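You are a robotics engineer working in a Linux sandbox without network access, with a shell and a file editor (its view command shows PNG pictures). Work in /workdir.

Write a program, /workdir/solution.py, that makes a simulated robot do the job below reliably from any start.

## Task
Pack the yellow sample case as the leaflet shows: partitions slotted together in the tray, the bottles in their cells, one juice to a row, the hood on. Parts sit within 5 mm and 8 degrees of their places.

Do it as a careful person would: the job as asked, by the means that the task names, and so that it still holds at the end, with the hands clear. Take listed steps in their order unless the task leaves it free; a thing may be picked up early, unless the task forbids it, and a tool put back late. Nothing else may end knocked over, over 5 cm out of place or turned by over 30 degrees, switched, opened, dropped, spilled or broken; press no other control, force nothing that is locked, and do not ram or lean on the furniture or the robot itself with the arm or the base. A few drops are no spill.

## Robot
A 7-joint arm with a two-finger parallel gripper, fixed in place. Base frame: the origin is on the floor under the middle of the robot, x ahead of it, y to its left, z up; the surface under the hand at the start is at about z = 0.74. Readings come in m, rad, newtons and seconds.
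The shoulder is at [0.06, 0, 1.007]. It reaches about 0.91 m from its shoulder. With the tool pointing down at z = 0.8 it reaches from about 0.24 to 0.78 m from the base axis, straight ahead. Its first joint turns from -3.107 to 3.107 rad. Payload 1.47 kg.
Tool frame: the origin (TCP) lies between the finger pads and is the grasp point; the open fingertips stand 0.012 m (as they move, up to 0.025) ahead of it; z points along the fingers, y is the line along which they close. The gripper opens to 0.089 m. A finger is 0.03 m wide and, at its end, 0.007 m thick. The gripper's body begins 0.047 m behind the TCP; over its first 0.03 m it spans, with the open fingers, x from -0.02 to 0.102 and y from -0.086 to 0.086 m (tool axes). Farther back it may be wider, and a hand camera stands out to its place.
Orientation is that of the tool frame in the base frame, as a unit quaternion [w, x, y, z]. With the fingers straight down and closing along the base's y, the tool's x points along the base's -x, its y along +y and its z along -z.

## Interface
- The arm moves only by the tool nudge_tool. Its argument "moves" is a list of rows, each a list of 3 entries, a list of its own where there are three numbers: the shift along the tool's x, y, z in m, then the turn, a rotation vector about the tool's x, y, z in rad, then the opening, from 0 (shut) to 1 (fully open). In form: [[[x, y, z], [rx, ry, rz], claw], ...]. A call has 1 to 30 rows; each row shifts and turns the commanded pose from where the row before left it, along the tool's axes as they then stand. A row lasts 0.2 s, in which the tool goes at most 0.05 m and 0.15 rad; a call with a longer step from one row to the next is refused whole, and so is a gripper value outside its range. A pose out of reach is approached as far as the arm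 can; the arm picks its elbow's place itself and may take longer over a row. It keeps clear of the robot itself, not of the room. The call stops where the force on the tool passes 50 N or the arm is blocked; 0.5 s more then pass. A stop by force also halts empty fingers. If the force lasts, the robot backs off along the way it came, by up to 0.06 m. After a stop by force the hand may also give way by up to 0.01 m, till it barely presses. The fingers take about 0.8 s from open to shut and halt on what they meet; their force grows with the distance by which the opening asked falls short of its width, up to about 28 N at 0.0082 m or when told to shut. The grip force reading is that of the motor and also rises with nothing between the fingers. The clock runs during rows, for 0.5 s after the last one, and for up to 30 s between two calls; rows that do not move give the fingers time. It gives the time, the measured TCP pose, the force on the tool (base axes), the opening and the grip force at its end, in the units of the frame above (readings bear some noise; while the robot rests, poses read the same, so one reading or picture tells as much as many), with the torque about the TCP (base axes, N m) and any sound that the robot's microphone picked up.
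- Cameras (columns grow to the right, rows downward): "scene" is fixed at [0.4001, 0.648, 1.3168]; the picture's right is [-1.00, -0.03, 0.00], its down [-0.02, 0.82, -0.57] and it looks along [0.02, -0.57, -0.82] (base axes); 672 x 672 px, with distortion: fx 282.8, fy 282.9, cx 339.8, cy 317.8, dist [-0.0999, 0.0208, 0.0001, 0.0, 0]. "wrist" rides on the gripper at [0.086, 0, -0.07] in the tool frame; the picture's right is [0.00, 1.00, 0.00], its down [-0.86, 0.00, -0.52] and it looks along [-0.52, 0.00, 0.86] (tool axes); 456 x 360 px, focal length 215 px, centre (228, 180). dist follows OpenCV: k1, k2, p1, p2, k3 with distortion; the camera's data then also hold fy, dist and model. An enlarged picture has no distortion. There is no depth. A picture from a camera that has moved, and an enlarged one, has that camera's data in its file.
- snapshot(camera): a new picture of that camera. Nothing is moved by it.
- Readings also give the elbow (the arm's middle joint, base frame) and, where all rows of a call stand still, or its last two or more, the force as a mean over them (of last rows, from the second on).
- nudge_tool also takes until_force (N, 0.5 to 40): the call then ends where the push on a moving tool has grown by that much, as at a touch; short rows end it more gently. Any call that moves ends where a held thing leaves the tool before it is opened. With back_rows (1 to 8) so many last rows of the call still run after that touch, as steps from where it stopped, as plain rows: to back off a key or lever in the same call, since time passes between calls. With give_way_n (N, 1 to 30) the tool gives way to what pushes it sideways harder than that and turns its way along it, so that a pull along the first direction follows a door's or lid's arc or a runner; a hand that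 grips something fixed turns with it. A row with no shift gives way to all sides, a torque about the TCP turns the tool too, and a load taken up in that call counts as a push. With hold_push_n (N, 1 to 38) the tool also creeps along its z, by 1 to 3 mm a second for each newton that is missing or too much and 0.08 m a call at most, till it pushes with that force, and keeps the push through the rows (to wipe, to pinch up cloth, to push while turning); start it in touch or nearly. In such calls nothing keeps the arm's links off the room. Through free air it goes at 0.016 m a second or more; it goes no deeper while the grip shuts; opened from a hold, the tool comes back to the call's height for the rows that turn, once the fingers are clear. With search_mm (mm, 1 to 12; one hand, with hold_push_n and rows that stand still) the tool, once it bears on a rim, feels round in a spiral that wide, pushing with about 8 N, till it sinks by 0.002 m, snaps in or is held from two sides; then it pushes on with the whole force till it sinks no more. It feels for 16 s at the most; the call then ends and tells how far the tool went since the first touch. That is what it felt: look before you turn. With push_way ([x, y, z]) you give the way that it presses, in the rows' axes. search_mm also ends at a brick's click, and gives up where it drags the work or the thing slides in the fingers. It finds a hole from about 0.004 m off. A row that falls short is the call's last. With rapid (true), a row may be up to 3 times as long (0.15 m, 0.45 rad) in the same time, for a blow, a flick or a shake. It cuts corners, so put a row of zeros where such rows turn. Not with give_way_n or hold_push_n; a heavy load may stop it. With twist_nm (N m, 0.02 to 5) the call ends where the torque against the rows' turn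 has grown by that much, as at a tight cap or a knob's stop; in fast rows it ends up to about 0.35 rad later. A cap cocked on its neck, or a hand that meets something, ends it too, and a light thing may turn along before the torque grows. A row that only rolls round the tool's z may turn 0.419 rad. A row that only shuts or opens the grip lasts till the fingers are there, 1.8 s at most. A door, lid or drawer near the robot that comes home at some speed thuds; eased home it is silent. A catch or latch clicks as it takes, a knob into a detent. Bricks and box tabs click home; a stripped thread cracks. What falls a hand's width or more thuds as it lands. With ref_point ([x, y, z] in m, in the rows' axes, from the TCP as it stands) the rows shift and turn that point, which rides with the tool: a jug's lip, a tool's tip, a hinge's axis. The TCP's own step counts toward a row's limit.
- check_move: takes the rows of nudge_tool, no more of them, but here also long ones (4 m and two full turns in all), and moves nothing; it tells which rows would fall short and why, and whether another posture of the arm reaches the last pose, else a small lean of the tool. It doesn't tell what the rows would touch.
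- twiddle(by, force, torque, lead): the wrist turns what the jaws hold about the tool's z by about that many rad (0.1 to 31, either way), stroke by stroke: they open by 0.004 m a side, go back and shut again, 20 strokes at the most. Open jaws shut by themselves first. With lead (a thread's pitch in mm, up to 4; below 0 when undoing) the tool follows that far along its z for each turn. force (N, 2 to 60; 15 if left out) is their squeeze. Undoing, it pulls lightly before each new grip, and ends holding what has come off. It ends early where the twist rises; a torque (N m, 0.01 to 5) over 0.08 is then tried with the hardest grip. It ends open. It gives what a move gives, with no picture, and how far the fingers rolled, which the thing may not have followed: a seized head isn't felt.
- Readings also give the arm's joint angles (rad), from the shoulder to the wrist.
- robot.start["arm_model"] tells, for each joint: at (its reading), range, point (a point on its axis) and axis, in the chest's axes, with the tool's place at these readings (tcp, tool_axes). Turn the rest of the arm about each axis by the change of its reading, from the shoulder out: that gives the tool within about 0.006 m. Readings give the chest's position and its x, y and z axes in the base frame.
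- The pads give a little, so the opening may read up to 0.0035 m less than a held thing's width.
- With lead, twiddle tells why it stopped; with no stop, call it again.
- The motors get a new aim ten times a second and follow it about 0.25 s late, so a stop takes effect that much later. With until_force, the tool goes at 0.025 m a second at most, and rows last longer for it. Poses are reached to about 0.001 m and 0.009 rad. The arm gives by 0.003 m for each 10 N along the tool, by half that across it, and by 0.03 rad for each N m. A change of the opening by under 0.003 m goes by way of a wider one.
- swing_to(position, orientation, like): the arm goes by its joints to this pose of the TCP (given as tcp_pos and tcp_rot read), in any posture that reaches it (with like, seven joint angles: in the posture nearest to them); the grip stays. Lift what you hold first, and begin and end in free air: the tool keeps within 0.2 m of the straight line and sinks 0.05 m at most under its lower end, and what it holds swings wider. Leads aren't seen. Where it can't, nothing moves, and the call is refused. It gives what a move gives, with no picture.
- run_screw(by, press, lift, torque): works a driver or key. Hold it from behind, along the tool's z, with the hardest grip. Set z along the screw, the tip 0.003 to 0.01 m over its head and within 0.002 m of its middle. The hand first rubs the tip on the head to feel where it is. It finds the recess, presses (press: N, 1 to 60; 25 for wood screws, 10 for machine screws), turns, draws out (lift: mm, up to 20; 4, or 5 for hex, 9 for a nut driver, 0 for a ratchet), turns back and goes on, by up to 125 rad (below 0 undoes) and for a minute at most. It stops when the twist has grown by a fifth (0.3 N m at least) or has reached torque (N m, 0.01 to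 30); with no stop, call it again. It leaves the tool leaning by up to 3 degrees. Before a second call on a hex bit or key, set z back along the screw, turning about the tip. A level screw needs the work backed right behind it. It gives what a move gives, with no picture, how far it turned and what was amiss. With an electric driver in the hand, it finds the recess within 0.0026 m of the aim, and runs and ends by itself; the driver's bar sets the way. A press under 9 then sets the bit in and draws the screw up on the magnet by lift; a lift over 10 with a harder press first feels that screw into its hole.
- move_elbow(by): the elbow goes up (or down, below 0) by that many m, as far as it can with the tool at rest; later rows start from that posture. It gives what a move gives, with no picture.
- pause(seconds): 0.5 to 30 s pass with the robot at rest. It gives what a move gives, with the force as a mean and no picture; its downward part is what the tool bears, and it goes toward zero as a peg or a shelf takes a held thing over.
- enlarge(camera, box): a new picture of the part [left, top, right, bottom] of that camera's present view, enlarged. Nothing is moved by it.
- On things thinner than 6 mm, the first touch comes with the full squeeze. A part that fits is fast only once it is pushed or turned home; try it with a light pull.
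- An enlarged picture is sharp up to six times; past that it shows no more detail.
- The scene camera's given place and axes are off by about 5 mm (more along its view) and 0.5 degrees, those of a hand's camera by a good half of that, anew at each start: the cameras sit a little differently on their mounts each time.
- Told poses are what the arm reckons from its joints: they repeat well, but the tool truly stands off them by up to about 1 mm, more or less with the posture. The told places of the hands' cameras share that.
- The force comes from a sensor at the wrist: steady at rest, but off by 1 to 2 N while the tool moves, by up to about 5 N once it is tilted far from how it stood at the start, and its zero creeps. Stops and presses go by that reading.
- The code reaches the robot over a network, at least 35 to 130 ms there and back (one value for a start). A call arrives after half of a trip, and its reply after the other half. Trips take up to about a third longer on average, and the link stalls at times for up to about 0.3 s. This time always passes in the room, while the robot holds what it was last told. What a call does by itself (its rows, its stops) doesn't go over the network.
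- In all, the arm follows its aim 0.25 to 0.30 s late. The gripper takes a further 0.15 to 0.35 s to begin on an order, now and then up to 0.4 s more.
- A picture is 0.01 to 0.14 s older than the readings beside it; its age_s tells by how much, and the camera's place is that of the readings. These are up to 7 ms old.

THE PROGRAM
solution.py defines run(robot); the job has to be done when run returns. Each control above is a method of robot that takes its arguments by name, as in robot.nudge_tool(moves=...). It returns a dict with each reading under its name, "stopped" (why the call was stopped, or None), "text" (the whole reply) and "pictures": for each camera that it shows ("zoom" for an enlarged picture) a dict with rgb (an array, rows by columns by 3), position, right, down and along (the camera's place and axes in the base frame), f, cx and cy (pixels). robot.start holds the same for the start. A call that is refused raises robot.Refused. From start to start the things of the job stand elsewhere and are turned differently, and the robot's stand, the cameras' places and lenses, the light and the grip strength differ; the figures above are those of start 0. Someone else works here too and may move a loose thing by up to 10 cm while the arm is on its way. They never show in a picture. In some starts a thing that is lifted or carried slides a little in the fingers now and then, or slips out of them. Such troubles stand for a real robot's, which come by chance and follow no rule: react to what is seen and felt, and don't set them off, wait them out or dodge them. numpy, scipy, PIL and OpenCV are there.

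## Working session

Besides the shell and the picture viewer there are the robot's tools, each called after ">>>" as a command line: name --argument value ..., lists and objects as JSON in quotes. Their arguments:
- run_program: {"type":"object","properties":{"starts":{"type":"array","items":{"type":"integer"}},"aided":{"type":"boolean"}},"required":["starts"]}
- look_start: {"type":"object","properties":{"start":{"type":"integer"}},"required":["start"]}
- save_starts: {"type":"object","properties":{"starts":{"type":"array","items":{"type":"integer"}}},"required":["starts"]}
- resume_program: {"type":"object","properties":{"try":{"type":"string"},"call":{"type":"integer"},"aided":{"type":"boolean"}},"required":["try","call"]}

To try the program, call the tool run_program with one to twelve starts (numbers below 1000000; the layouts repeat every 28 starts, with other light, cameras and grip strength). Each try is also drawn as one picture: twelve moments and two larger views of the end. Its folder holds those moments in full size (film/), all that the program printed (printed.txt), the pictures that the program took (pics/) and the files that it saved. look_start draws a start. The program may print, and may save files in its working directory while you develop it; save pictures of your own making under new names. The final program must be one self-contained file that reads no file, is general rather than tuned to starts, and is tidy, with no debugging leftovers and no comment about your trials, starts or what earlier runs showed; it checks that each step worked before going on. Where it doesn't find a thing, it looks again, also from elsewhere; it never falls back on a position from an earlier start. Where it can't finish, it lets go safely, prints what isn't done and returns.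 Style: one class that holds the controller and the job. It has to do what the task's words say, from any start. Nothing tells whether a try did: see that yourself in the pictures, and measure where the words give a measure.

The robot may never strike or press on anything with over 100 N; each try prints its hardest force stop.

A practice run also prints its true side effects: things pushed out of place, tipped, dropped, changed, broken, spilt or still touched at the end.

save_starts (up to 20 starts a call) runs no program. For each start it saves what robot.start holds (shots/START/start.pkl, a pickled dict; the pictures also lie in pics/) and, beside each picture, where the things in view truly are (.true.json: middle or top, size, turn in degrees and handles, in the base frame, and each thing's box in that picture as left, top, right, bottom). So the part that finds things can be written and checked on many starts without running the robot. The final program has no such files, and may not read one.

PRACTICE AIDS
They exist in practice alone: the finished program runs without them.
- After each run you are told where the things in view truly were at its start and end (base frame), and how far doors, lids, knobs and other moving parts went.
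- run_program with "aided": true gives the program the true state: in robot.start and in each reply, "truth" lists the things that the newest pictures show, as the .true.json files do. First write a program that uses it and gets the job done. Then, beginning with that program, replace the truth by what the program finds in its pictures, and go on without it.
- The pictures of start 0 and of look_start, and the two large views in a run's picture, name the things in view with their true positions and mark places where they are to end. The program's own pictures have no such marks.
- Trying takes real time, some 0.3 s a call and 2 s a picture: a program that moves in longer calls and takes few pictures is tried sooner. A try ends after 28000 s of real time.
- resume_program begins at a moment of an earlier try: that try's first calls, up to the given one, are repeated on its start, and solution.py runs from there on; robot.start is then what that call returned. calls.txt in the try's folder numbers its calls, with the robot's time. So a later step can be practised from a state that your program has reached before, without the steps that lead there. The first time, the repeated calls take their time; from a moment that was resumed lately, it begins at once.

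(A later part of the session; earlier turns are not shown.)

```bash
cd /workdir && cat src/c_arm.py
```

```text
class CasePacker:
    """Controller and job. A step that goes wrong raises RuntimeError; the job then looks afresh and goes on."""

    MOUNT = pose((0.0862, 0, -0.0704), (0, -31.1 * DEG, 0)) @ pose(turn=(0, 0, np.pi / 2))  # camera on the tool
    PAD = 12 * MM  # from the tool's origin to where the pads bear
    CARRY = 1.01  # tool height at which a held part passes over everything of the job
    SQUEEZE = 1.2 * MM  # by how much the fingers shut past the edges of a lying partition
    LIFT = 1.8 * MM
    PATIENCE = 10
    SPAN = 0.641  # the most that the arm is asked to stretch
    FAST, GENTLE, CREEP = 0.035, 0.012, 0.0015  # way per row: in free air, among things, into a fit

    def __init__(self, robot):
        self.robot = robot
        self.random = np.random.default_rng(0)
        self.mount = self.MOUNT.copy()
        self.gain = np.ones(3, np.float32)
        self.table_tone = None
        self.table = np.eye(4)  # on its front edge, with x across the table
        self.overview = []
        self.claw = 1.0
        self.held = self.grip = self.grip_width = None
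        self.take_readings(robot.start)

        def part(name, model, tint, racked=False, **more):
            return Rec(name=name, shape=model, tint=tint, T=None, measured=False, packed=False, racked=racked, **more)

        def card(name, model, slot, pads, seat, gates):
            end = model.skin[:, 0].max() / MM - 14
            rim = [((x * end, 0, z), lean) for x, z in product((-1, 0, 1), (14, 40, 66)) for lean in range(0, 360, 20)]
            return part(name, model, 'brown', True, slot=pose((0, slot * MM, 6 * MM)), seat=seat, gates=gates,
                        holds=[hold((x, 0, 64), lean, 3, cost=abs(x - pads[0]) / 100)
                               for x in pads for lean in range(-16, 17, 2)],
                        makeshifts=[hold(pad, lean, 3) for pad, lean in rim if pad != (0, 0, 40)],
                        edge_holds=[edge_hold(x, side) for x in np.linspace(-end, end, 5) for side in (1, -1)],
                        free=freedom(4, 0.6, 4, 0.3, 3, 0.3))

        def bottle(name, colour, x, y):
            return part(name, BOTTLE, 'any', colour=colour, seat=pose((x * MM, y * MM, 3 * MM)), gates=(0.080, 0.047),
                        holds=[hold((0, 0, 103), lean, 28) for lean in range(-15, 46, 3)],
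                        makeshifts=[hold((0, 0, z), lean, width, 16, cost) for lean in range(-180, 180, 15)
                                    for z, width, cost in ((56, 42, 0), (25, 42, 0.2), (103, 28, 0.2))],
                        free=freedom(3, 0.7, 4, 1.5, 3))

        # seat: the part's pose in the tray; gates: heights over the seat at which its foot passes a rim;
        # holds: grips with which it can go in; makeshifts: other grips; free: how it can slide in the fingers.
        self.tray = part('tray', TRAY, 'yellow')
        self.holder = part('holder', HOLDER, 'brown', home=None)
        self.cards = [card('long partition', LONG, 48, (4, -18, 45), pose((0, 0, 3 * MM)), (0.047,))] + [
            card(f'short partition {n}', SHORT, slot, (-24, 24), pose((x * MM, 0, 3 * MM), (0, 0, np.pi / 2)),
                 (0.080, 0.047)) for n, slot, x in ((1, 0, 23.5), (2, -48, -23.5))]
        self.bottles = [bottle(f'{juice} bottle {n}', colour, 47.6 * (n - 2), y) for juice, colour, y
                        in (('orange', 'orange', 24.25), ('apple', 'green', -24.25)) for n in (1, 2, 3)]
        self.hood = part('hood', HOOD, 'yellow', seat=pose((0, 0, 18.5 * MM)), gates=(0.065, 0.0315),
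                         holds=[hold((0, 0, 118), lean, 6) for lean in range(-16, 17, 2)], makeshifts=[],
                         free=freedom(3, 0.6, 4, 0.5, 3, 0.5))
        self.steps = self.cards + self.bottles + [self.hood]

    def known(self):
        """The things whose places are known; what is held or packed goes with the hand or the tray."""
        for part in self.steps:
            if part.packed and self.tray.T is not None:
                part.T = self.tray.T @ part.seat
        return [p for p in [self.tray, self.holder] + self.steps if p.T is not None]

    # ---------------------------------------------------------------- moving

    def take_readings(self, reply):
        w, x, y, z = reply['tcp_rot']
        self.tool = pose(reply['tcp_pos'], Rotation.from_quat([x, y, z, w]).as_rotvec())
        self.width = max(reply['grip_width'], 0.0)
        self.force = np.array(reply['ft_force'])
        if self.held:
            self.held.T = self.tool @ self.grip

    def rows(self, path):
        steps = [inv(A) @ B for A, B in zip([self.tool] + path, path)]
        return [[D[:3, 3].round(6).tolist(), turn_of(D).round(6).tolist(), self.claw] for D in steps]

    def send(self, path, **limits):
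        """One call to the arm. Tells whether it ran to its end."""
        reply = self.robot.nudge_tool(moves=self.rows(path), **limits)
        self.take_readings(reply)
        if self.held and (self.width < 0.5 * self.grip_width or 'left the tool' in (reply['stopped'] or '')):
            part, self.held = self.held, None
            part.T = None
            raise RuntimeError(f'the {part.name} slipped out of the fingers')
        return not reply['stopped']

    def follow(self, path, **limits):
        """Take the tool through the poses. Tells whether it got through without being stopped."""
        path = [P for A, B in zip([self.tool] + path, path) for P in between(A, B, 0.04)]
        for first in range(0, len(path), 30):
            chunk = path[first:first + 30]
            if not self.send(chunk, **limits):
                return False
            miss = inv(self.tool) @ chunk[-1]
            if norm(miss[:3, 3]) > 8 * MM or norm(turn_of(miss)) > 0.03:
                raise RuntimeError('the arm fell short of a pose')
        return True

    def in_reach(self, T):
        """The pose, slanted outward about the held part's foot if the arm can't reach it as it is."""
        pivot = (T @ self.grip if self.held else T)[:3, 3]
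        nudge = pose(pivot, 0.004 * unit(np.cross(pivot - SHOULDER, UP))) @ pose(-pivot)
        for _ in range(250):
            if stretch(T) <= self.SPAN:
                break
            T = nudge @ T
        return T

    def feel(self, T, step, force):
        """Go straight toward a pose until the push grows by that force. Tells whether the tool got there."""
        return self.follow([self.in_reach(P) for P in between(self.tool, T, step)], until_force=force)

    def line(self, T, step=FAST):
        if not self.follow([self.in_reach(P) for P in between(self.tool, T, step)]):
            raise RuntimeError('the arm met something on its way')

    def rise(self):
        """Get up over everything; empty fingers first draw back from what they were round."""
        if not self.held and self.tool[2, 3] < TABLE + 0.16:
            self.line(self.tool @ pose((0, 0, -0.05)), self.GENTLE)
        if self.tool[2, 3] < self.CARRY - 0.01:
            self.line(raised(self.tool, self.CARRY - self.tool[2, 3]), self.GENTLE if self.held else self.FAST)

    def route(self, T):
        """The way round the robot to over a pose; it draws in to pass before the leaflet."""
        start, end = polar(self.tool), polar(T)
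        corners = np.array([start, start, end, end])
        corners[1:, 2] = np.maximum(corners[1:, 2], self.CARRY)
        if abs(end[1] - start[1]) > 0.2:
            corners[1:3, 0] = np.minimum(corners[1:3, 0], 0.58)
        path = []
        for a, b in zip(corners, corners[1:]):
            d = b - a
            count = int(max(norm(d[:3] * [1, a[0], 1]) / self.FAST, (abs(d[5] + d[1]) + norm(d[3:5])) / 0.11) + 0.99)
            path += [self.in_reach(from_polar(*(a + d * (k + 1) / count))) for k in range(count)]
        return path

    def travel(self, T):
        self.rise()
        if not self.follow(self.route(T)):
            raise RuntimeError('the arm met something on its way')

    def joints_allow(self, T):
        """Whether the joints and the robot's own body let the tool get to a pose; in doubt only if it is slanted."""
        if slant(T) < 25 * DEG:
            return True
        path = self.route(T)
        return 'every row is in reach' in self.robot.check_move(moves=self.rows(path[::-5][::-1] + [T]))

    def straighten_arm(self):
        """Bring the arm into its plain posture, high up and with the elbow on top."""
        self.rise()
        radius, turn, _, *angles = polar(self.tool)
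        with suppress(RuntimeError):
            self.line(from_polar(min(radius, 0.45), turn, 1.12, *angles))
        T = from_polar(0.42, turn, 1.13)
        self.take_readings(self.robot.swing_to(position=T[:3, 3].tolist(), like=[turn, -0.2, 0, 1.8, 0, 1.55, 0],
                                               orientation=np.roll(Rotation.from_matrix(T[:3, :3]).as_quat(), 1).tolist()))

    def go(self, T):
        """Get to a pose: straight if it is near, else over the top of everything."""
        D = inv(self.tool) @ T
        if norm(T[:2, 3] - self.tool[:2, 3]) > 0.07 or norm(turn_of(D)) > 0.3:
            self.travel(T)
        self.line(T)

    def rest(self):
        """Let the arm settle. Gives the upward force on the tool."""
        self.send([self.tool] * 2)
        return self.force[2]

    def set_opening(self, width):
        self.claw = float(np.clip(width / 0.089, 0, 1))
        self.send([self.tool])

    def grasp(self, part, grip, width):
        """Shut the fingers on a part that will then sit at `grip` in the tool's frame."""
        edgewise = width > 0.05  # card buckles unless it is held lightly
        self.set_opening(width - self.SQUEEZE if edgewise else 0)
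        self.rest()
        if not 0.5 * width < self.width < width + 3 * MM:
            self.set_opening(self.width + 0.025)
            raise RuntimeError(f'the fingers missed the {part.name}')
        self.held, self.grip, self.grip_width = part, grip, width
        part.T = self.tool @ grip

    def release(self, play=0.010):
        self.held = None
        self.set_opening(self.width + play)
```

```bash
cd /workdir && cat src/d_eyes.py
```

```text
    # ---------------------------------------------------------------- seeing

    def snap(self, points=None):
        """A picture from the hand's camera, enlarged round the points if some are given."""
        if points is None:
            return self.view_of(self.robot.snapshot(camera='wrist')['pictures']['wrist'])
        lens = self.robot.start['pictures']['wrist']
        size = np.array(lens['rgb'].shape[1::-1], float)
        at = pixels(Rec(f=lens['f'], centre=[lens['cx'], lens['cy']]), apply(inv(self.tool @ self.mount), points))
        low, high = at.min(0).clip(0, size), at.max(0).clip(0, size)
        half = size / 2 * np.clip(((high - low + 36) / size).max(), 1 / 5, 1)
        middle = ((low + high) / 2).clip(half, size - half)
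        window = np.r_[middle - half, middle + half].round().tolist()
        return self.view_of(self.robot.enlarge(camera='wrist', box=window)['pictures']['zoom'])

    def view_of(self, picture):
        """A picture with the tool's pose and what is needed to measure in it."""
        view = Rec(rgb=picture['rgb'].astype(np.float32), f=picture['f'], tool=self.tool.copy(),
                   centre=np.array([picture['cx'], picture['cy']]) - 0.5, hand=hand_shape(self.width))
        view.camera = view.tool @ self.mount
        view.in_sight = ~shadow(view, view.hand, view.tool)
        if self.held:
            view.in_sight &= ~shadow(view, self.held.shape, self.held.T, margin=20)
        self.develop(view)
        return view

    def develop(self, view):
        balanced = cv2.GaussianBlur(view.rgb * self.gain, (0, 0), 0.7)
        view.classes = colour_classes(balanced)
        view.classes['any'] = sum(view.classes.values()).clip(0, 1)
        view.unclaimed = {tint: image.copy() for tint, image in view.classes.items()}
        red, green, blue = cv2.split(balanced)
        view.tones = cv2.merge([(red + green + blue) / 3, red - green, 0.7 * (green - blue)])

    def balance(self, views):
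        """Take the colour cast from the grey table, the darker part of all that has little colour."""
        rgb = np.vstack([view.rgb[view.in_sight] for view in views])
        grey = rgb[rgb.min(1) > 0.7 * rgb.max(1)]
        grey = np.median(grey[grey.sum(1) <= np.percentile(grey.sum(1), 40)], axis=0)
        self.gain = (grey.mean() / grey).astype(np.float32)
        self.table_tone = grey.mean()
        for view in views:
            self.develop(view)

    def edge_points(self, part, view):
        """Points on the part's edges that the camera can see, in the part's frame; with the edge's direction
        and a weight by which long edges don't drown the short ones."""
        to_camera = inv(view.camera) @ part.T
        eye = inv(to_camera)[:3, 3]
        edges = outline(part.shape, eye)
        along = edges[:, 1] - edges[:, 0]
        seen_length = norm(np.diff(pixels(view, apply(to_camera, edges)), axis=1)[:, 0], axis=1)
        counts = np.where(seen_length > 2, np.clip(seen_length / 6, 1, 150), 0).astype(int)
        which = np.repeat(np.arange(len(edges)), counts)
        share = np.concatenate([(np.arange(n) + 1) / (n + 1) for n in counts])
        points = edges[which, 0] + along[which] * share[:, None]
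        at = pixels(view, apply(to_camera, points))
        keep = ((at > 4) & (at < np.array(view.rgb.shape[1::-1]) - 5)).all(1)
        for aside in (-4 * MM, 4 * MM):  # an edge that is only just in sight may as well be hidden
            keep[keep] = ~ray_hits(part.shape.solids, eye + aside * to_camera[0, :3], points[keep], shrink=0.4 * MM)
        for model, T in [(view.hand, view.tool)] + [(p.shape, p.T) for p in self.known() if p is not part]:
            into = inv(T) @ part.T
            keep[keep] = ~ray_hits(model.solids, apply(into, eye), apply(into, points[keep]))
        which = which[keep]
        return points[keep], unit(along[which]), np.minimum(2, (np.bincount(which)[which] / 5) ** -0.7)

    def edge_profiles(self, part, view, frame, spread, reach):
        """For each edge point: how much 101 places across it look like that edge, the step between them,
        how far the point moves across with each freedom of the part and of the camera, and its weight."""
        points, along, weight = self.edge_points(part, view)
        if not len(points):
            return np.zeros((0, 101)), np.zeros(0), np.zeros((0, 12)), np.zeros(0)
        to_camera, to_frame = inv(view.camera) @ part.T, inv(frame) @ view.camera
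        X = apply(to_camera, points)
        across = np.cross(X, along @ to_camera[:3, :3].T)
        across /= norm(across[:, :2], axis=1, keepdims=True)
        normal = across @ to_frame[:3, :3].T
        moves = np.hstack([normal, np.cross(apply(to_frame, X), normal), -across, -np.cross(X, across)]) * spread

        pixel = X[:, 2] / view.f
        step = np.maximum(np.maximum(reach * norm(moves, axis=1), 2 * MM) / 50, 0.4 * pixel)
        offsets = np.arange(-55, 56) * (step / pixel)[:, None]
        at = pixels(view, X)[:, None] + offsets[..., None] * across[:, None, :2]
        within = sample(np.ones(view.rgb.shape[:2], np.float32), at) > 0.99
        contrast = 5 * norm(gaussian_filter1d(sample(view.tones, at), 2, axis=1, order=1), axis=2)
        contrast = contrast[:, 5:-5] * (within[:, :-10] & within[:, 10:])

        # The part's own colour has to lie on the side where the model has its body.
        colour = sample(view.classes[part.tint], at)
        for side, own in ((-1, colour[:, :-10]), (1, colour[:, 10:])):
            beside = X + side * np.maximum(5 * step, 0.4 * MM)[:, None] * across * [1, 1, 0]
            body = ray_hits(part.shape.solids, inv(to_camera)[:3, 3], apply(inv(to_camera), 5 * beside))
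            doubt = np.where(body[:, None], 0.75 * (1 - own), 0.4 * own)
            contrast *= (1 - doubt) / (1 + body[:, None] * doubt ** 3 * contrast / 12)
        return contrast, step, moves, weight

    def fit(self, part, views, free, frame=None, mount_free=freedom()):
        """Move the part's model onto its edges in the views, within its freedom about `frame` (its own by
        default), and the camera's mount within its own. Gives the share of the edges that were found."""
        frame = part.T.copy() if frame is None else frame
        T0, mount0 = part.T.copy(), self.mount.copy()
        spread = np.r_[free, mount_free]
        x, support = np.zeros(12), 0.0
        for reach, near in ((3.2, None), (1.0, None), (0, 0.7 * MM), (0, 0.45 * MM), (0, 0.35 * MM)):
            contrast, step, moves, weight = (np.concatenate(a) for a in zip(
                *(self.edge_profiles(part, view, frame, spread, reach) for view in views)))
            if len(step) < 12:
                return 0.0
            if near is None:
                x = self.search_edges(contrast, moves / step[:, None], weight, x, (spread > 0) * reach / 3)
            else:
                x, support = self.snap_to_edges(contrast, step, moves, weight, x, np.maximum(near, 4 * step))
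            d = x * spread
            part.T = frame @ pose(d[:3], d[3:6]) @ inv(frame) @ T0
            self.mount = mount0 @ pose(d[6:9], d[9:])
            for view in views:
                view.camera = view.tool @ self.mount
        return support

    def fit_in_hand(self, part, views):
        """Measure how the held part sits in the fingers, in which it may have slid down."""
        fits, before = [], part.T
        for free in (part.free, freedom(3, 1.5, 3, 5, 6, 1)):
            for slid in (0, 0.007, 0.014, 0.021):
                part.T = raised(before, -slid)
                fits.append((self.fit(part, views, free, self.tool @ pose((0, 0, self.PAD))) - 2 * slid, part.T))
            support, part.T = max(fits, key=lambda fit: fit[0])
            if support > 0.6:
                break
        return support

    def search_edges(self, contrast, moves, weight, x, spread):
        rows = self.random.permutation(len(moves))[:600]
        merit = np.pad(contrast[rows] / (contrast[rows] + 15), ((0, 0), (1, 1))) * weight[rows, None]

        def score(guesses):
            at = np.clip(51.5 + (guesses - x) @ moves[rows].T, 0, 102).astype(int)
            return merit[np.arange(len(rows)), at].sum(1) - 0.3 * (guesses ** 2).sum(1)

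        guesses = x + 1.2 * spread * self.random.normal(size=(4000, 12)) * self.random.uniform(0.2, 1.2, (4000, 1))
        return climb(score, np.vstack([x, guesses]), spread, self.random, 1500)[0]

    @staticmethod
    def snap_to_edges(contrast, step, moves, weight, x, near):
        """Robust least squares on the nearest clear edge of each profile."""
        peaks = (contrast[:, 1:-1] > contrast[:, :-2]) & (contrast[:, 1:-1] >= contrast[:, 2:])
        merit = peaks * contrast[:, 1:-1] * np.exp(-0.5 * (np.arange(-49, 50) * (step / near)[:, None]) ** 2)
        rows, best = np.arange(len(step)), merit.argmax(1) + 1
        before, peak, after = (contrast[rows, best + k] for k in (-1, 0, 1))
        found = (best - 50 + 0.5 * (before - after) / np.minimum(before - 2 * peak + after, -1e-6)) * step
        trust = peak ** 2 / (peak ** 2 + 12 ** 2) * (merit.max(1) > 0.5)
        d = np.zeros(12)
        for _ in range(8):
            pull = weight * trust / (0.25 * near ** 2 + 2 * (found - moves @ d) ** 2)
            d = np.linalg.solve(moves.T * pull @ moves + np.eye(12), moves.T @ (pull * found) - x)
        fits = (trust > 0.15) & (abs(found - moves @ d) < np.maximum(near, 0.7 * MM))
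        return x + d, np.average(fits, weights=weight)

    @staticmethod
    def claim(parts, views):
        """Mark the pixels that these parts account for, so that the search for others passes them by."""
        for part, view in product(parts, views):
            covered = shadow(view, part.shape, part.T)
            for tint, image in view.unclaimed.items():
                image[covered] *= 0.1 if part.tint in (tint, 'any') else 0.6

    def colour_score(self, points, tint, views, strict=True):
        """A function that rates poses (place and turn, one to a row) by how well the points then show that colour."""
        points = points[self.random.permutation(len(points))[:130]]
        images = []
        for view in views:
            bright = view.tones[..., 0] > 1.6 * self.table_tone
            merit = view.unclaimed[tint] - strict * (1 - view.classes['any']) * np.where(bright, 0.6, 1.5)
            images.append(np.float32(np.dstack([merit * view.in_sight, view.in_sight])))

        def score(guesses):
            turns = Rotation.from_rotvec(guesses[:, 3:]).as_matrix()
            world = np.float32(points @ turns.transpose(0, 2, 1) + guesses[:, None, :3])
            total = sum(sample(image, pixels(view, cv2.transform(world, inv(view.camera)[:3])))
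                        for view, image in zip(views, images))
            sunk = np.maximum(TABLE - world[..., 2].min(1), 0)
            return (total[..., 0] / np.maximum(total[..., 1], 2)).mean(1) - strict * 20 * sunk

        return score

    def seek(self, points, tint, views, last=None):
        """The place and heading on the table at which the points best fall on that colour in all views.
        In doubt, a thing is taken to be where it was last measured."""
        grid = np.array(list(product(np.arange(-0.35, 1.0, 0.012), np.arange(-0.75, 1.0, 0.012), [TABLE])))
        grid = np.pad(grid[abs(norm(grid[:, :2] - SHOULDER[:2], axis=1) - 0.58) < 0.37], ((0, 0), (0, 3)))
        core = self.random.permutation(points)[:20] * [0.4, 0.4, 1]
        seeds = grid[np.argsort(-self.colour_score(core, tint, views)(grid))[:250]]
        guesses = np.repeat(seeds, 12, axis=0) + self.random.normal(size=(3000, 6)) * freedom(6, 6, rz=230)
        score = self.colour_score(points, tint, views)
        best, merit = climb(score, guesses, freedom(20, 20, rz=35), self.random, 400)
        if last is not None:
            guesses = np.r_[last[:2, 3], TABLE, 0, 0, heading(last)][None]
            near, near_merit = climb(score, guesses, freedom(6, 6, rz=6), self.random, 100)
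            if near_merit > merit - 0.15:
                return last if score(guesses) > near_merit - 0.05 else pose(near[:3], near[3:]), max(merit, 0.15)
        return pose(best[:3], best[3:]), merit

    def seek_in_space(self, part, views):
        """A pose near the part's last one, turned any way, in which it best falls on its colour."""
        points, tint = (LABEL_AND_CAP, part.colour) if part.shape is BOTTLE else (part.shape.skin, part.tint)
        places = apply(part.T, part.shape.middle) + self.random.normal(size=(6000, 3)) * 0.025
        turns = Rotation.from_quat(self.random.normal(size=(6000, 4))).as_rotvec()
        if part is self.hood:
            turns = self.random.normal(size=(6000, 3)) * [0.15, 0.15, 1.5]
        inside = self.colour_score(points - part.shape.middle, tint, views)
        size = part.shape.skin.max(0) - part.shape.middle + [0.008, 0, 0.008]
        rim = np.array([(x, 0, z) for x, z in product(np.linspace(-1, 1, 13), repeat=2) if 1 in (abs(x), abs(z))])
        outside = self.colour_score(rim * size, tint, views, strict=False)

        def score(guesses):
            return inside(guesses) - (outside(guesses) if part.tint == 'brown' else 0)

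        best = climb(score, np.hstack([places, turns]), freedom(25, 25, 25, 35, 35, 35), self.random, 1200, 5)[0]
        return pose(best[:3], best[3:]) @ pose(-part.shape.middle)

    def ground_at(self, points):
        """In how many pictures of the overview each point lies before something pale, and before the dark table."""
        seen = sum(sample(view.ground, pixels(view, apply(inv(view.camera), points))) for view in self.overview)
        return seen[..., 0], seen[..., 1]

    def on_table(self, points):
        """Whether the table top, and nothing pale, lies beneath all of these points."""
        pale, dark = self.ground_at((points * [1, 1, 0] + TABLE * UP)[None])
        return (pale <= 0.3 * dark + 0.3).all() and apply(inv(self.table), points)[:, 0].min() > 0

    def find_table(self):
        """Find the table's front edge, where the pale floor ends and the dark top begins."""
        across, along = np.array(list(product((-0.012, -0.003, 0.003, 0.012), np.linspace(-0.6, 0.6, 40)))).T

        def score(guesses):
            x, cos, sin = guesses[:, :1] + across, np.cos(guesses[:, 1:]), np.sin(guesses[:, 1:])
            pale, dark = self.ground_at(np.dstack([cos * x - sin * along, sin * x + cos * along, 0 * x + TABLE]))
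            return (np.sign(across) * (dark - pale) / np.maximum(dark + pale, 1)).mean(1)

        guesses = np.array(list(product(np.arange(0.15, 0.55, 0.01), np.arange(-1, 1.8, 0.03))))
        (distance, turn), _ = climb(score, guesses, np.array([0.01, 0.03]), self.random, 200)
        self.table = pose(turn=(0, 0, turn)) @ pose((distance, 0, TABLE))

    # ---------------------------------------------------------------- finding the things

    def sweep(self):
        """Pictures straight down from an arc over the table, each way for as long as things lie ahead."""
        views, first = {}, np.clip(bearing(self.tool[:3, 3]), -0.6, 1.5) + self.random.uniform(-0.2, 0.2)
        for way in (1, -1):
            for k in range(0, 7 * way, way):
                if not -1.2 < first + 0.42 * k < 2.2:
                    break
                if k not in views:
                    self.travel(from_polar(0.5, first + 0.42 * k, 1.15, inward=-0.47))
                    self.rest()
                    views[k] = self.snap()
                rgb = views[k].rgb
                vivid = (rgb.min(2) < 0.5 * rgb.max(2)) & (rgb[..., 2] < rgb[..., 1]) & (rgb[..., 1] > 50)
                left, right = np.array_split(vivid & views[k].in_sight, 2, axis=1)
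                if (left if way > 0 else right).sum() < 60 and k != 0:
                    break
        return list(views.values())

    def survey(self):
        """Take an overview of the table and find everything on it."""
        self.straighten_arm()
        if not self.held:
            self.set_opening(0.089)
        self.overview = self.sweep()
        self.balance(self.overview)
        for view in self.overview:
            bare = view.in_sight & (view.classes['any'] < 0.3)
            bright = view.tones[..., 0] > 1.6 * self.table_tone
            view.ground = np.float32(np.dstack([bare & bright, bare & ~bright]))
        self.find_table()
        self.find_things(self.overview)

    def find_things(self, views):
        """The big things come first, so that the small ones are not taken for bits of them."""

        def find(part, points, tint, rests=(np.eye(4),), least=0.14):
            placed = part in (self.tray, self.holder) and part.T is not None
            last = part.T if placed and part.measured else None
            finds = [(*self.seek(apply(rest, points), tint, views, last), rest) for rest in rests]
            T, merit, rest = max(finds, key=lambda found: found[1])
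            if placed and T[:2, 0] @ part.T[:2, 0] < 0:
                T = T @ pose(turn=(0, 0, np.pi))
            part.T = None
            if merit > least:
                part.T = T @ rest
                self.claim([part], views)

        if self.held is not self.hood:
            find(self.hood, HOOD.skin, 'yellow', least=0.4)
        find(self.tray, TRAY.skin, 'yellow', least=0.05)
        find(self.holder, np.vstack([HOLDER.skin] + [apply(c.slot, c.shape.skin) for c in self.racked()]), 'brown')
        self.fill_rack()
        self.claim([p for p in self.known() if p.packed or p.racked], views)
        for part in reversed(self.cards + self.bottles):  # the next bottle to go in is the least plain one
            if part.packed or part.racked or part is self.held:
                continue
            if part.shape is BOTTLE:
                find(part, LABEL_AND_CAP, part.colour, (np.eye(4), LYING), 0.1)
            else:
                find(part, part.shape.skin, 'brown', (FLAT, np.eye(4)), -0.1)

    def racked(self):
        return [card for card in self.cards if card.racked]

    def fill_rack(self):
        for card in self.racked():
            card.T = None if self.holder.T is None else self.holder.T @ card.slot

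    def look_at(self, parts, T, margin=0.0):
        """An enlarged picture of the parts from a tool pose."""
        self.go(T)
        self.rest()
        points = np.vstack([apply(p.T, p.shape.skin) for p in parts])
        return self.snap(np.vstack([points + margin * way for way in np.vstack([np.eye(3), -np.eye(3)])]))

    def look_round(self, part, stations, margin=0.0):
        """Pictures of a part from stations, each a turn of the hand and a height over the table."""
        middle = apply(part.T, part.shape.middle) * [1, 1, 0] + TABLE * UP
        return [self.look_at([part], hand(middle + height * UP, bearing(middle) + turn) @ pose((-0.02, 0, 0)), margin)
                for turn, height in stations]

    def fit_on_table(self, part, views, doubt):
        """Refine where a thing stands, given in mm how far off it may be. Tells whether it is there."""
        before = part.T
        if self.fit(part, views, freedom(doubt, doubt, rz=0.5 * doubt * (part.shape is not BOTTLE))) > 0.55:
            part.measured = True
            return True
        part.T = before
        return False

    def confirm(self, part, views, doubt):
        if not self.fit_on_table(part, views, doubt):
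            part.measured = False
            raise RuntimeError(f'the {part.name} is not where it was')

    def calibrate(self):
        """Find how the camera sits on the hand from pictures of the tray from all round."""
        if self.tray.T is None:
            raise RuntimeError('the tray was not found')
        views = self.look_round(self.tray, ((-1.4, 0.20), (0, 0.28), (0, 0.17), (1.4, 0.20)))
        for doubt in (6, 2):
            self.fit(self.tray, views, freedom(doubt, doubt, rz=doubt / 2), mount_free=freedom(3, 3, 3, 0.3, 0.3, 0.3))
        if min(self.fit(self.tray, [view], freedom(0.4, 0.4)) for view in views) < 0.6:
            self.mount = self.MOUNT.copy()
            raise RuntimeError('the pictures of the tray disagree')
        for view in self.overview:
            view.camera = view.tool @ self.mount

    @staticmethod
    def stands(part):
        return tilt(part.T) < 3 * DEG and abs(part.T[2, 3] - TABLE) < 2 * MM

    def locate(self, part):
        """Look closely at a loose part, from where the hand will take it."""
        if part.T is None or self.tray.T is None:
            raise RuntimeError(f'the {part.name} or the tray was not found')
        if part.racked or (part.tint != 'brown' and self.stands(part)):
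            grip = self.best_grip(part)
            yaw = min(self.turns_of(part, part.T), key=lambda T: abs(roll(hand(T[:3, 3], heading(T)))))
            over = raised(grip.tool, 0.075) if grip else hand(part.T[:3, 3] + 0.18 * UP, heading(yaw))
            if part.racked:
                return self.locate_in_rack(part, over)
            if self.fit_on_table(part, [self.look_at([part], over)], 7):
                return
        self.locate_stray(part)

    def locate_in_rack(self, card, over):
        things = [self.holder] + self.racked()
        views = [self.look_at(things, over @ pose((0, side, 0))) for side in (-0.028, 0.028)]
        self.confirm(self.holder, views, 6)
        if self.holder.home is None:
            self.holder.home = self.holder.T
        self.fill_rack()
        for other in sorted(self.racked(), key=lambda c: c is card):
            support = self.fit(other, views, freedom(6, 0.8, 0.3, 2.5, 0.2, 0.7))
        if support < 0.55:
            card.racked = False
            raise RuntimeError(f'the {card.name} is not in its slot')

    def locate_stray(self, part):
        """Find a part that may lie or lean in any way, and the things round it."""
        views = self.look_round(part, ((-1.6, 0.22), (0, 0.22), (1.6, 0.22)), margin=0.05)
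        guess, part.T = part.T, None
        for other in self.known():
            if not other.racked and not other.packed and self.stands(other):
                self.fit_on_table(other, views, 4)
        self.fill_rack()
        self.claim(self.known(), views)
        part.T = guess
        starts = [guess, self.tray.T @ part.seat] + [self.seek_in_space(part, views) for _ in range(3)]
        flips = {'any': (0, np.pi), 'brown': np.arange(4) * np.pi / 2, 'yellow': (0,)}[part.tint]
        middle, fits = part.shape.middle, []
        for T, flip in product(starts, flips):
            part.T = T @ pose(middle, (0, flip, 0)) @ pose(-middle)
            if flip and norm(apply(inv(guess) @ T, middle) - middle) > 0.1:
                continue
            for doubt in (4, 1.5):
                free = freedom(doubt, doubt, doubt, doubt, doubt, doubt * (part.shape is not BOTTLE))
                support = self.fit(part, views, free, part.T @ pose(middle))
            fits.append((support, part.T))
        support, part.T = max(fits, key=lambda fit: fit[0])
        if support < 0.5:
            part.T = guess
            raise RuntimeError(f'the {part.name} is not where it seemed to be')
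```

```bash
cd /workdir && cat src/e_job.py src/z_debug.py
```

```text
    # ---------------------------------------------------------------- planning

    def room_for(self, solids, T, but=()):
        """The room between solids at a pose and the known things, but for the given ones."""
        near = [p for p in self.known() if p not in but and norm(p.T[:2, 3] - T[:2, 3]) < 0.45]
        return gap_to(solids, np.vstack([apply(inv(T) @ p.T, p.shape.skin) for p in near])) if near else 1.0

    def can_reach(self, T, lift=0.025):
        wrist = T[:3, 3] - 0.247 * T[:3, 2]
        return (slant(T) < 76 * DEG and norm(wrist[:2] - SHOULDER[:2]) > 0.14 + 0.1 * slant(T)
                and stretch(raised(T, lift)) < self.SPAN - 0.003 and abs(roll(T)) < 2.5)

    def hand_room(self, T, opening, but=()):
        """The room that the hand has at a pose; none if it would meet the table or the leaflet."""
        fingers = hand_shape(opening)
        skin = apply(T, np.vstack([fingers.skin, WRIST.skin]))
        over_table = apply(inv(self.table), skin)
        if ((over_table[:, 0] > -3 * MM) & (over_table[:, 2] < 0)).any():
            return -1.0
        if skin[:, 2].min() < TABLE + 0.04:
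            pale, dark = self.ground_at(skin[None])
            if ((pale > 0.5) & (dark < 0.5) & (over_table[:, 0] > 0.2) & (over_table[:, 2] < 0.13)).mean() > 0.03:
                return -1.0
        return self.room_for(fingers.solids + WRIST.solids, T, but)

    @staticmethod
    def turns_of(part, T):
        """The poses in which a part looks the same as at T."""
        T = upright(T) if tilt(T) < 4 * DEG else T
        if part.shape is not BOTTLE:
            return [T, T @ pose(turn=(0, 0, np.pi))]
        way = inv(T)[:3, :3] @ (UP if tilt(T) > 0.1 else (T[:3, 3] - SHOULDER))
        return [T @ pose(turn=(0, 0, np.arctan2(way[1], way[0]) + k * np.pi / 8)) for k in range(16)]

    def grips(self, part, holds, rest=None, tips=(0,)):
        """The grips that the hand can take on a part, to bring it to rest so; roomy and upright ones first.
        The closing fingers can tip a lying partition up, by so many degrees."""
        found = []
        for turned, tip in product(self.turns_of(part, part.T), tips):
            T = min((turned @ pose(turn=(way * tip * DEG, 0, 0)) for way in (1, -1)), key=tilt)
            for way in holds:
                tool, at_rest = T @ way.T, 0 if rest is None else slant(rest @ way.T)
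                if at_rest < 70 * DEG and self.can_reach(tool):
                    opening = min(way.width + 0.024 + 0.13 * np.sin(tip * DEG), 0.088)
                    cost = np.hypot(slant(tool), at_rest) + 0.1 * abs(roll(tool)) + way.cost + 1.2 * tip * DEG
                    found.append(Rec(tool=tool, hold=way, opening=opening, cost=cost, room=None))
        found.sort(key=lambda grip: grip.cost)
        for least, most in ((0.007, 2), (0.002, 0.007), (-0.002, 0.002)):
            for grip in found:
                if grip.room is None:
                    grip.room = self.hand_room(grip.tool, grip.opening)
                if least < grip.room <= most and self.joints_allow(grip.tool):
                    yield grip

    def seat_for(self, part, hold):
        """The part's pose in the tray, turned so that the hand can put it there with that hold; or None."""
        entry = part.gates[-1 if part is self.hood else 0] + 0.005
        seats = [S for S in self.turns_of(part, self.tray.T @ part.seat) if self.can_reach(S @ hold.T, entry)]
        for S in sorted(seats, key=lambda S: abs(roll(S @ hold.T))):
            if self.hand_room(S @ hold.T, hold.width + 0.01, [part]) > 0:
                return inv(self.tray.T) @ S

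    def best_grip(self, part):
        """The best grip with which a part can go straight into the tray; or None."""
        lies = part.tint == 'brown' and tilt(part.T) > 40 * DEG
        for grip in self.grips(part, part.holds, np.eye(4), (0, 12, 25) if lies else (0,)):
            grip.seat = self.seat_for(part, grip.hold)
            if grip.seat is not None:
                return grip

    def free_spots(self, turns):
        """Poses on bare table, turned by these angles from their bearing; roomy and near ones first."""
        spots = apply(self.table, np.array(list(product(np.arange(0.07, 0.5, 0.035), np.arange(-0.7, 0.7, 0.035), [0]))))
        spots = spots[abs(norm(spots[:, :2] - SHOULDER[:2], axis=1) - 0.5) < 0.17]
        taken = np.vstack([apply(p.T, p.shape.skin) for p in self.known() if p is not self.held])
        room = cKDTree(taken[:, :2]).query(spots[:, :2])[0]
        merit = np.minimum(room, 0.14) - 0.12 * norm(spots - self.tool[:3, 3], axis=1)
        spots = [s for s in spots[np.argsort(-merit)[:80]] if self.on_table(s + np.array(circle(0, 0.065, 12)))]
        return [pose(spot, (0, 0, bearing(spot) + turn * DEG)) for spot in spots[:20] for turn in turns]

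    def resting_places(self, part):
        """Where a stray part could be put, the better kind first: the holds to take it by, how it would rest,
        the spots, and the hold by which it is then to be taken, if that needs room."""
        if part.shape is BOTTLE:
            yield part.makeshifts, np.eye(4), self.free_spots(range(0, 360, 30)), None
            for way in (1, -1):
                rest = LYING @ pose(turn=(0, 0, (1 - way) * np.pi / 2))
                yield part.makeshifts, rest, self.free_spots((180, 135, -135, 90, -90)), hold((0, 0, 56), 45 * way, 66)
        if part.tint == 'brown':
            edge = [self.table @ pose((0.011, y, 0), (0, 0, np.pi)) for y in np.arange(-0.6, 0.6, 0.02)]
            edge = [T for T in sorted(edge, key=lambda T: norm(T[:3, 3] - part.T[:3, 3]))
                    if self.on_table(apply(T, np.array(list(product((-0.01, -0.06), (-0.12, 0, 0.12), [0])))))]
            for way in (1, -1):
                pinch = Rec(T=pose(turn=(-way * 25 * DEG, 0, 0)) @ part.holds[8].T, width=0.082)
                yield part.edge_holds, FLAT @ pose(turn=(0, 0, (1 - way) * np.pi / 2)), edge, pinch

    def spot_for(self, part, hold, rest, spots, later=None):
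        """The first of the spots at which the part can be set down with that hold; or None."""
        for spot in spots:
            T = spot @ rest
            tools = [(T @ way.T, min(way.width + 0.024, 0.088)) for way in (hold, later) if way]
            if (all(self.can_reach(tool) for tool, _ in tools)
                    and self.room_for(part.shape.solids, T, [part]) > 0.02
                    and all(self.hand_room(tool, opening, [part]) > 0.006 for tool, opening in tools)
                    and all(self.joints_allow(tool) for tool, _ in tools)):
                return T

    def plan_move(self, part):
        """A grip on a stray part and a pose to bring it to, in which it is easier to take; or None."""
        for holds, rest, spots, later in self.resting_places(part):
            tried = []
            for grip in self.grips(part, holds, rest):
                if not any(grip.hold is way for way in tried):
                    tried.append(grip.hold)
                    T = self.spot_for(part, grip.hold, rest, spots, later)
                    if T is not None:
                        return grip, T

    # ---------------------------------------------------------------- taking a part

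    def take(self, part, grip):
        """Grip a part that has just been located."""
        self.set_opening(grip.opening)
        self.go(grip.tool @ pose((0, 0, -0.045)))
        if grip.hold.width > 0.05:  # the fingertips feel for the table and clear it again
            self.line(grip.tool @ pose((0, 0, -0.008)), self.GENTLE)
            if not self.feel(grip.tool @ pose((0, 0, 0.004)), self.CREEP, 3):
                self.line(self.tool @ pose((0, 0, -self.LIFT)))
        elif not self.feel(grip.tool, self.GENTLE, 6):
            raise RuntimeError(f'the fingers met something beside the {part.name}')
        missed_by = (inv(grip.tool) @ self.tool)[:3, 3] * [1, 0, 1]
        self.grasp(part, inv(grip.hold.T @ pose(missed_by)), grip.hold.width)

    def lift(self):
        self.held.racked = False
        self.line(raised(self.tool, 0.025), self.GENTLE)
        self.rise()

    def set_down(self, T):
        """Carry the held part to a pose on the table, lower it till it touches, and let go."""
        tool = T @ inv(self.grip)
        self.go(raised(tool, 0.035))
        self.feel(raised(tool, -0.003), 0.004, 3)
        self.release(0.024)
        self.rise()

    def put_aside(self):
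        """Set the held part on a free spot; a partition is set on edge at a slant, from where it sinks flat."""
        part = self.held
        way = Rec(T=inv(self.grip), width=self.grip_width)
        rest = np.eye(4)
        if part.tint == 'brown':
            rest = pose(turn=(30 * DEG * (self.grip_width < 0.05), 0, 0)) @ hand((0, 0, 0), 0) @ self.grip
            skin = apply(rest, part.shape.skin)
            rest = pose(-np.r_[skin[:, :2].mean(0), skin[:, 2].min() - 2 * MM]) @ rest
        T = self.spot_for(part, way, rest, self.free_spots((0, 45, -45, 90, -90, 135, -135, 180)))
        if T is None:
            raise RuntimeError(f'there is no room to put the {part.name} down')
        self.set_down(T)

    def move_bottle_from(self, points):
        """Make room by putting aside the loose bottle that stands nearest to the points."""
        loose = [b for b in self.bottles if b.T is not None and not b.packed and self.stands(b)]
        gaps = [norm((points - b.T[:3, 3])[:, :2], axis=1).min() for b in loose]
        if min(gaps, default=1) > 0.13:
            raise RuntimeError('there is no room to work in')
        bottle = loose[np.argmin(gaps)]
        self.locate(bottle)
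        grip = self.best_grip(bottle)
        if grip is None:
            raise RuntimeError('a bottle that is in the way cannot be taken')
        self.take(bottle, grip)
        self.lift()
        self.put_aside()

    def way_free(self, shift):
        """Whether the holder, with its partitions, can be pushed that far over the table."""
        rack = [self.holder] + self.racked()
        rim = apply(pose(shift) @ self.holder.T, np.array(list(product((-0.03, 0.03), (-0.05, 0.05), [0]))))
        return self.on_table(rim) and all(self.room_for(p.shape.solids, pose(t * shift) @ p.T, rack) > 0.004
                                          for p in rack for t in (0.25, 0.5, 0.75, 1))

    def push_holder(self, shift):
        """Slide the holder across its slots by the partition that is in the fingers."""
        if not self.feel(pose(shift) @ self.tool, 0.005, 8):
            raise RuntimeError('the holder sticks')
        self.holder.T = pose(shift) @ self.holder.T
        self.fill_rack()

    def draw_holder_in(self, card):
        """Draw the holder toward the robot until that partition can be reached."""
        across = self.holder.T[:3, 1] * np.sign(self.holder.T[:3, 1] @ (SHOULDER - self.holder.T[:3, 3]))
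        nearest = min(self.racked(), key=lambda other: norm(other.T[:3, 3] - SHOULDER))
        for way in np.arange(0.012, 0.16, 0.004):
            if any(self.can_reach(T @ way_to_hold.T) for way_to_hold in card.holds[8:13]
                   for T in self.turns_of(card, pose((way - 0.006) * across) @ card.T)):
                break
        if not self.way_free(way * across):
            return self.move_bottle_from(apply(pose(way * across) @ self.holder.T, HOLDER.skin))
        self.locate(nearest)
        grip = self.best_grip(nearest)
        if grip is None:
            raise RuntimeError('the holder is out of reach')
        self.take(nearest, grip)
        self.push_holder(way * across)
        self.release(0.02)

    def ease(self, part):
        """Do one thing that makes a part easier to take."""
        if part.racked:
            return self.draw_holder_in(part)
        plan = self.plan_move(part)
        if plan:
            self.take(part, plan[0])
            self.lift()
            return self.set_down(plan[1])
        grip = next(self.grips(part, part.makeshifts), None) if part.tint == 'brown' else None
        if grip:
            self.take(part, grip)
            self.lift()
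            return self.put_aside()
        self.move_bottle_from(apply(part.T, part.shape.skin))

    def fetch(self, part):
        """Find a part, make it ready to be taken if need be, and lift it. Gives its seat, or None if it is in."""
        for _ in range(6):
            self.locate(part)
            if self.seated(part):
                return None
            grip = self.best_grip(part)
            if grip:
                break
            self.ease(part)
        else:
            raise RuntimeError(f'the {part.name} cannot be taken')
        self.take(part, grip)
        if self.racked() == [part]:
            back = self.holder.T[:3, 1] * (self.holder.T[:3, 1] @ (self.holder.home - self.holder.T)[:3, 3])
            if norm(back) > 0.015 and self.way_free(back):
                self.push_holder(back)
        self.lift()

    # ---------------------------------------------------------------- putting a part in

    def over_seat(self, seat, height):
        """The tool pose that holds the part straight, that high over its seat."""
        return raised(self.tray.T @ seat, height) @ inv(self.grip)

    def aim(self, part, T, doubt):
        """Hold the part near a tool pose over its seat, and measure both it and the tray."""
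        if part is self.hood:  # it hides the tray unless it is drawn back
            edge = apply(T @ self.grip, np.array([0.0835, 0, 0.1015]))
            camera = T @ self.mount
            ray = unit(edge - camera[:3, 3]) + unit(camera[:3, :3] @ [0, -0.8, 1])
            seen = camera[:3, 3] + ray * (TABLE + 0.05 - camera[2, 3]) / ray[2]
            T = pose((apply(T @ self.grip, np.array([0.072, 0, 0])) - seen) * [1, 1, 0]) @ T
        views = [self.look_at([self.tray, part], T)]
        skin, in_hand = part.shape.skin, apply(self.grip, part.shape.skin)
        if part is self.hood:
            rim = apply(self.tray.T, TRAY.skin[TRAY.skin[:, 2] > 0.04])
            ahead = apply(inv(self.tool), rim)[:, 0]
            views.append(self.snap(rim[ahead > ahead.max() - 0.04]))
        elif part.tint == 'brown':
            end, top = skin[:, 0] > skin[:, 0].max() - 0.005, skin[:, 2] > 0.07
            for piece in (end & (skin[:, 2] < 0.01), end & top, top & (abs(in_hand[:, 0]) < 0.035)):
                views.append(self.snap(apply(part.T, skin[piece])))
        if self.fit_in_hand(part, views) < 0.5:
            self.put_aside()
            raise RuntimeError(f'the {part.name} has shifted too far in the fingers')
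        self.grip = inv(self.tool) @ part.T
        self.confirm(self.tray, views, doubt)

    def lower_in(self, part, seat):
        """Lower the held part into its seat, feeling at each rim whether it passes. Tells whether it is home."""
        self.line(self.over_seat(seat, part.gates[0] + 0.005), self.GENTLE)
        unloaded = self.rest()
        for gate in part.gates:
            if not (self.feel(self.over_seat(seat, gate + 0.004), 0.005, 4)
                    and self.feel(self.over_seat(seat, gate - 0.004), self.CREEP, 4)
                    and self.rest() < unloaded + 1.5):
                return False
        if self.feel(self.over_seat(seat, 0.006), 0.005, 4):
            self.feel(self.over_seat(seat, -0.002), self.CREEP, 3)
        return part.T[2, 3] < TABLE + seat[2, 3] + 0.012

    def put_in(self, part):
        """Carry the held part to the tray and seat it."""
        if self.tray.T is None:
            raise RuntimeError('the tray was not found')
        seat = self.seat_for(part, Rec(T=inv(self.grip), width=self.grip_width))
        above = max(part.gates[0] + 0.03, 0.125 - part.seat[2, 3])
        if seat is not None:
            self.aim(part, self.over_seat(seat, above), 6)
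            for aside in (0, 0, 0.0025, -0.0025):  # the camera tells least about the way along the pads
                self.aim(part, self.over_seat(seat, above if part is self.hood else part.gates[0] + 0.012), 2)
                if self.lower_in(part, seat @ pose((aside, 0, 0))):
                    self.release()
                    self.line(raised(self.tool, 0.04), self.GENTLE)
                    return
                self.line(raised(self.tool, TABLE + seat[2, 3] + above - part.T[2, 3]), self.GENTLE)
        self.put_aside()
        raise RuntimeError(f'the {part.name} does not go in')

    def seated(self, part):
        """Whether a part, as it was last measured, sits in its place."""
        D = inv(self.tray.T @ part.seat) @ part.T
        turned = abs(np.sin(heading(D))) * (part.shape is not BOTTLE)
        return norm(apply(D, part.shape.middle) - part.shape.middle) < 0.0045 and max(tilt(D), turned) < 5 * DEG

    def check_seats(self, parts, views):
        """See in the views whether the parts sit in their places."""
        if parts != [self.hood]:
            self.confirm(self.tray, views, 3)
        for part in parts:
            part.packed, part.T = False, self.tray.T @ part.seat
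            support = self.fit(part, views, freedom(1.5, 1.5, 3, 1.5, 1.5, 1 * (part.shape is not BOTTLE)))
            part.packed = support > 0.45 and self.seated(part)
            if not part.packed:
                raise RuntimeError(f'the {part.name} does not sit right')

    # ---------------------------------------------------------------- the job

    @staticmethod
    def apart(one, other):
        return one.T is not None and other.T is not None and norm(one.T[:3, 3] - other.T[:3, 3]) > 0.12

    def pack(self, part):
        if part is self.hood and not self.held and self.apart(self.hood, self.tray):
            self.check_seats(self.steps[:-1], self.look_round(self.tray, ((-0.8, 0.22), (0.8, 0.22))))
        if self.held is not part:
            self.fetch(part)
        if not self.held:
            part.packed = True
            return
        self.put_in(part)
        aside = pose((0, 0.03 * (part.tint == 'brown'), 0))
        self.check_seats([part], [self.look_at([self.tray, part], raised(self.tool, 0.04) @ aside)])

    def next_step(self):
        if (self.mount == self.MOUNT).all():
            return self.calibrate()
        part = next(part for part in self.steps if not part.packed)
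        if self.held and self.held is not part:
            return self.put_aside()
        self.pack(part)

    def work(self):
        """Do the steps in turn; after a mishap, get clear, look at everything again and go on."""
        mishaps, in_doubt = 0, True
        while not self.hood.packed:
            try:
                if in_doubt:
                    if self.held is self.hood:
                        self.put_aside()
                    self.survey()
                self.next_step()
                in_doubt = False
            except (RuntimeError, self.robot.Refused) as mishap:
                mishaps, in_doubt = mishaps + 1, True
                print(f'{mishap}; looking again')
                if mishaps > self.PATIENCE:
                    return

    def let_go(self):
        """Leave nothing in the fingers: set it on a free spot, or else on what is beneath it."""
        try:
            self.put_aside()
        except RuntimeError:
            if self.held:
                self.feel(raised(self.tool, TABLE - apply(self.held.T, self.held.shape.skin)[:, 2].min()), 0.005, 3)
                self.release()

    def run(self):
        try:
            self.work()
            if self.held:
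                self.let_go()
            self.rise()
        except (RuntimeError, self.robot.Refused) as failure:
            print(failure)
        left = [part.name for part in self.steps if not part.packed]
        print('Not done: ' + ', '.join(left) if left else 'The case is packed.')


def run(robot):
    CasePacker(robot).run()


import pickle, traceback, time as clock
np.set_printoptions(suppress=True, precision=1, linewidth=200)
LOG = open('log.txt', 'w')
def log(*a): print(*a, file=LOG, flush=True)
NAMES = {'tray': 'shelf tray', 'hood': 'case hood', 'holder': 'partition holder', 'orange bottle': 'orange juice bottle', 'apple bottle': 'apple juice bottle'}
def brief(p): return None if p.T is None else '%s t%.0f h%.0f' % ((apply(p.T, p.shape.middle) * 1e3).round().astype(int).tolist(), tilt(p.T) / DEG, heading(p.T) / DEG)
class Debug(CasePacker):
    pics = []; fits = []; truth = []; time = 0; last = None; quiet = False; events = []; merits = []
    def take_readings(self, reply):
        super().take_readings(reply); self.truth = reply.get('truth') or self.truth; self.time = reply['time']; self.last = reply
        if reply.get('stopped') or 'out of reach' in reply.get('text', '') or 'sound' in reply.get('text', ''):
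            log('   t%.0f' % self.time, [l[:50] if l[0] == 's' else l[43:170] for l in reply['text'].split('\n') if l.startswith(('stopped', 'out of', 'sound'))], self.tool[:3, 3] * 1e3, self.force)
    def view_of(self, p):
        v = super().view_of(p); v.n = len(self.pics)
        self.pics.append(dict(rgb=cv2.imencode('.png', p['rgb'])[1], f=p['f'], cx=p['cx'], cy=p['cy'], T=self.tool.copy(), w=self.width, truth=self.truth, mount=self.mount.copy(), gain=self.gain, time=self.time)); return v
    def err(self, part):
        name = part.name.rstrip(' 123'); c = [t for t in self.truth if t['name'] == NAMES.get(name, name)]
        if not c or part.T is None: return ''
        mid = apply(part.T, part.shape.middle); t = min(c, key=lambda t: norm(t['centre'] - mid))
        return 'ERR %s yaw %.1f tilt %.1f/%d' % (part.T[:3, :3].T @ (mid - t['centre']) * 1e3, 0 if part.shape is BOTTLE or t['tilt'] > 20 else (heading(part.T) / DEG - t['yaw'] + 90) % 180 - 90, tilt(part.T) / DEG, t['tilt'])
    def state(self):
        return dict(parts=[(p.name, None if p.T is None else p.T.copy(), p.packed, p.racked) for p in [self.tray, self.holder] + self.steps], table=self.table, overview=[v.n for v in self.overview], mount=self.mount.copy(), tool=self.tool.copy(), tone=self.table_tone, gain=self.gain, pic=len(self.pics))
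    def event(self, kind, part=None):
        self.events.append(dict(self.state(), kind=kind, part=part and part.name)); return 'e%d' % (len(self.events) - 1)
    def note(self, part, T0, views, r, free=None, frame=None):
        D = inv(T0) @ part.T
        self.fits.append(dict(name=part.name, T0=T0, T=part.T.copy(), views=[v.n for v in views], free=free, frame=frame, support=r, held=part is self.held, mount=self.mount.copy(), others=[(p.name, p.T.copy()) for p in self.known() if p is not part]))
        log('  f%d t%.0f' % (len(self.fits) - 1, self.time), part.name, 'HELD' if part is self.held else '', [v.n for v in views], '%.2f' % r, 'd', D[:3, 3] * 1e3, turn_of(D) / DEG, self.err(part))
    def fit(self, part, views, free, frame=None, mount_free=freedom()):
        T0 = part.T.copy(); r = super().fit(part, views, free, frame, mount_free)
        if self.quiet: self.tried.append((r, views))
        else: self.note(part, T0, views, r, free, frame)
        return r
    def fit_in_hand(self, part, views):
        T0 = part.T.copy(); self.quiet, self.tried = True, []; r = super().fit_in_hand(part, views); self.quiet = False; self.note(part, T0, views, r, part.free); return r
    def locate_stray(self, part):
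        T0 = part.T.copy(); self.quiet, self.tried = True, []; e = self.event('stray', part)
        try: super().locate_stray(part)
        finally:
            self.quiet = False
            if self.tried and part.T is not None: self.note(part, T0, self.tried[-1][1], max(t[0] for t in self.tried[-20:]))
            log('NOTE stray', e, part.name, brief(part), self.err(part), 'f%d' % (len(self.fits) - 1))
    def seek(self, points, tint, views, last=None):
        T, m = super().seek(points, tint, views, last); self.merits.append('%s%.0f' % (tint[0], m * 100)); return T, m
    def survey(self):
        self.merits = []; super().survey(); log('SURVEY', self.event('survey'), [v.n for v in self.overview], ' '.join(self.merits), 'table %.0f %.1f' % (norm(self.table[:2, 3]) * 1e3, heading(self.table) / DEG))
        log('  ', '; '.join('%s %s' % (p.name[:5], brief(p)) for p in [self.tray, self.holder] + self.steps if not p.packed and not p.racked))
    def calibrate(self):
        super().calibrate(); D = inv(self.MOUNT) @ self.mount; log('MOUNT', D[:3, 3] * 1e3, turn_of(D) * 1e3)
    def lower_in(self, part, seat):
        r = super().lower_in(part, seat); log('  lower_in', r, 'left %.1f' % ((part.T[2, 3] - TABLE - part.seat[2, 3]) * 1e3), self.force); return r
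    def ease(self, part):
        log('NOTE ease', self.event('ease', part), part.name, 't%.0f' % self.time); super().ease(part)
    def set_down(self, T):
        log('NOTE set_down', self.held.name, T[:3, 3] * 1e3, 'tilt %.0f slant %.0f' % (tilt(T) / DEG, slant(T @ inv(self.grip)) / DEG)); super().set_down(T)
    def pack(self, part):
        log('PACK', part.name, 't%.0f' % self.time); super().pack(part)
    def next_step(self):
        try: super().next_step()
        except Exception as e: log('TROUBLE', 't%.0f' % self.time, str(e), [l.split()[-1] for l in traceback.format_exc().split('\n') if 'File' in l][4:]); raise
    def grasp(self, part, grip, width):
        try: super().grasp(part, grip, width)
        finally: log('NOTE' if slant(self.tool) > .5 or width > .03 else ' ', ' grasp', part.name, 'slant %.0f roll %.2f stretch %.3f w %.1f F %.1f z %.1f' % (slant(self.tool) / DEG, roll(self.tool), stretch(self.tool), self.width * 1e3, self.last['grip_force'], self.tool[2, 3] * 1e3), self.force, 'q', np.array(self.last['joint angles']) - [bearing(self.tool[:3, 3]), 0, 0, 0, 0, 0, 0])
    DROPS = []
    def put_in(self, part):
        if part.name in self.DROPS:
            self.DROPS.remove(part.name); u = self.dice.uniform(0, 1.05) ** 1.3
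            a, b = polar(self.tool), polar(hand(self.tray.T[:3, 3] * [1, 1, 0] + 1.01 * UP, bearing(self.tray.T[:3, 3])))
            self.travel(from_polar(*(a + (b - a) * u))); d = inv(self.tool)[:3, :3] @ (unit(from_polar(*b)[:3, 3] - from_polar(*a)[:3, 3]) * self.dice.uniform(0, .025) + self.dice.normal(size=3) * .004)
            r = self.dice.normal(size=3) * .025; self.held = None; part.T = None; self.claw = (self.width + .02) / .089
            self.send([self.tool @ pose(d * k, r * k) for k in (1, 2, 3)]); log('NOTE test drop', part.name, self.tool[:3, 3] * 1e3); raise RuntimeError('test drop')
        super().put_in(part)
    def work(self):
        if self.DROPS: self.PATIENCE += len(self.DROPS)
        super().work()
def run(robot):
    d = Debug(robot); d.dice = np.random.default_rng(int(robot.start['pictures']['wrist']['rgb'].sum())); d.DROPS = list(SCENARIO)
    try: d.run()
    finally: pickle.dump(dict(pics=d.pics, fits=d.fits, events=d.events), open('dbg.pkl', 'wb'))
```

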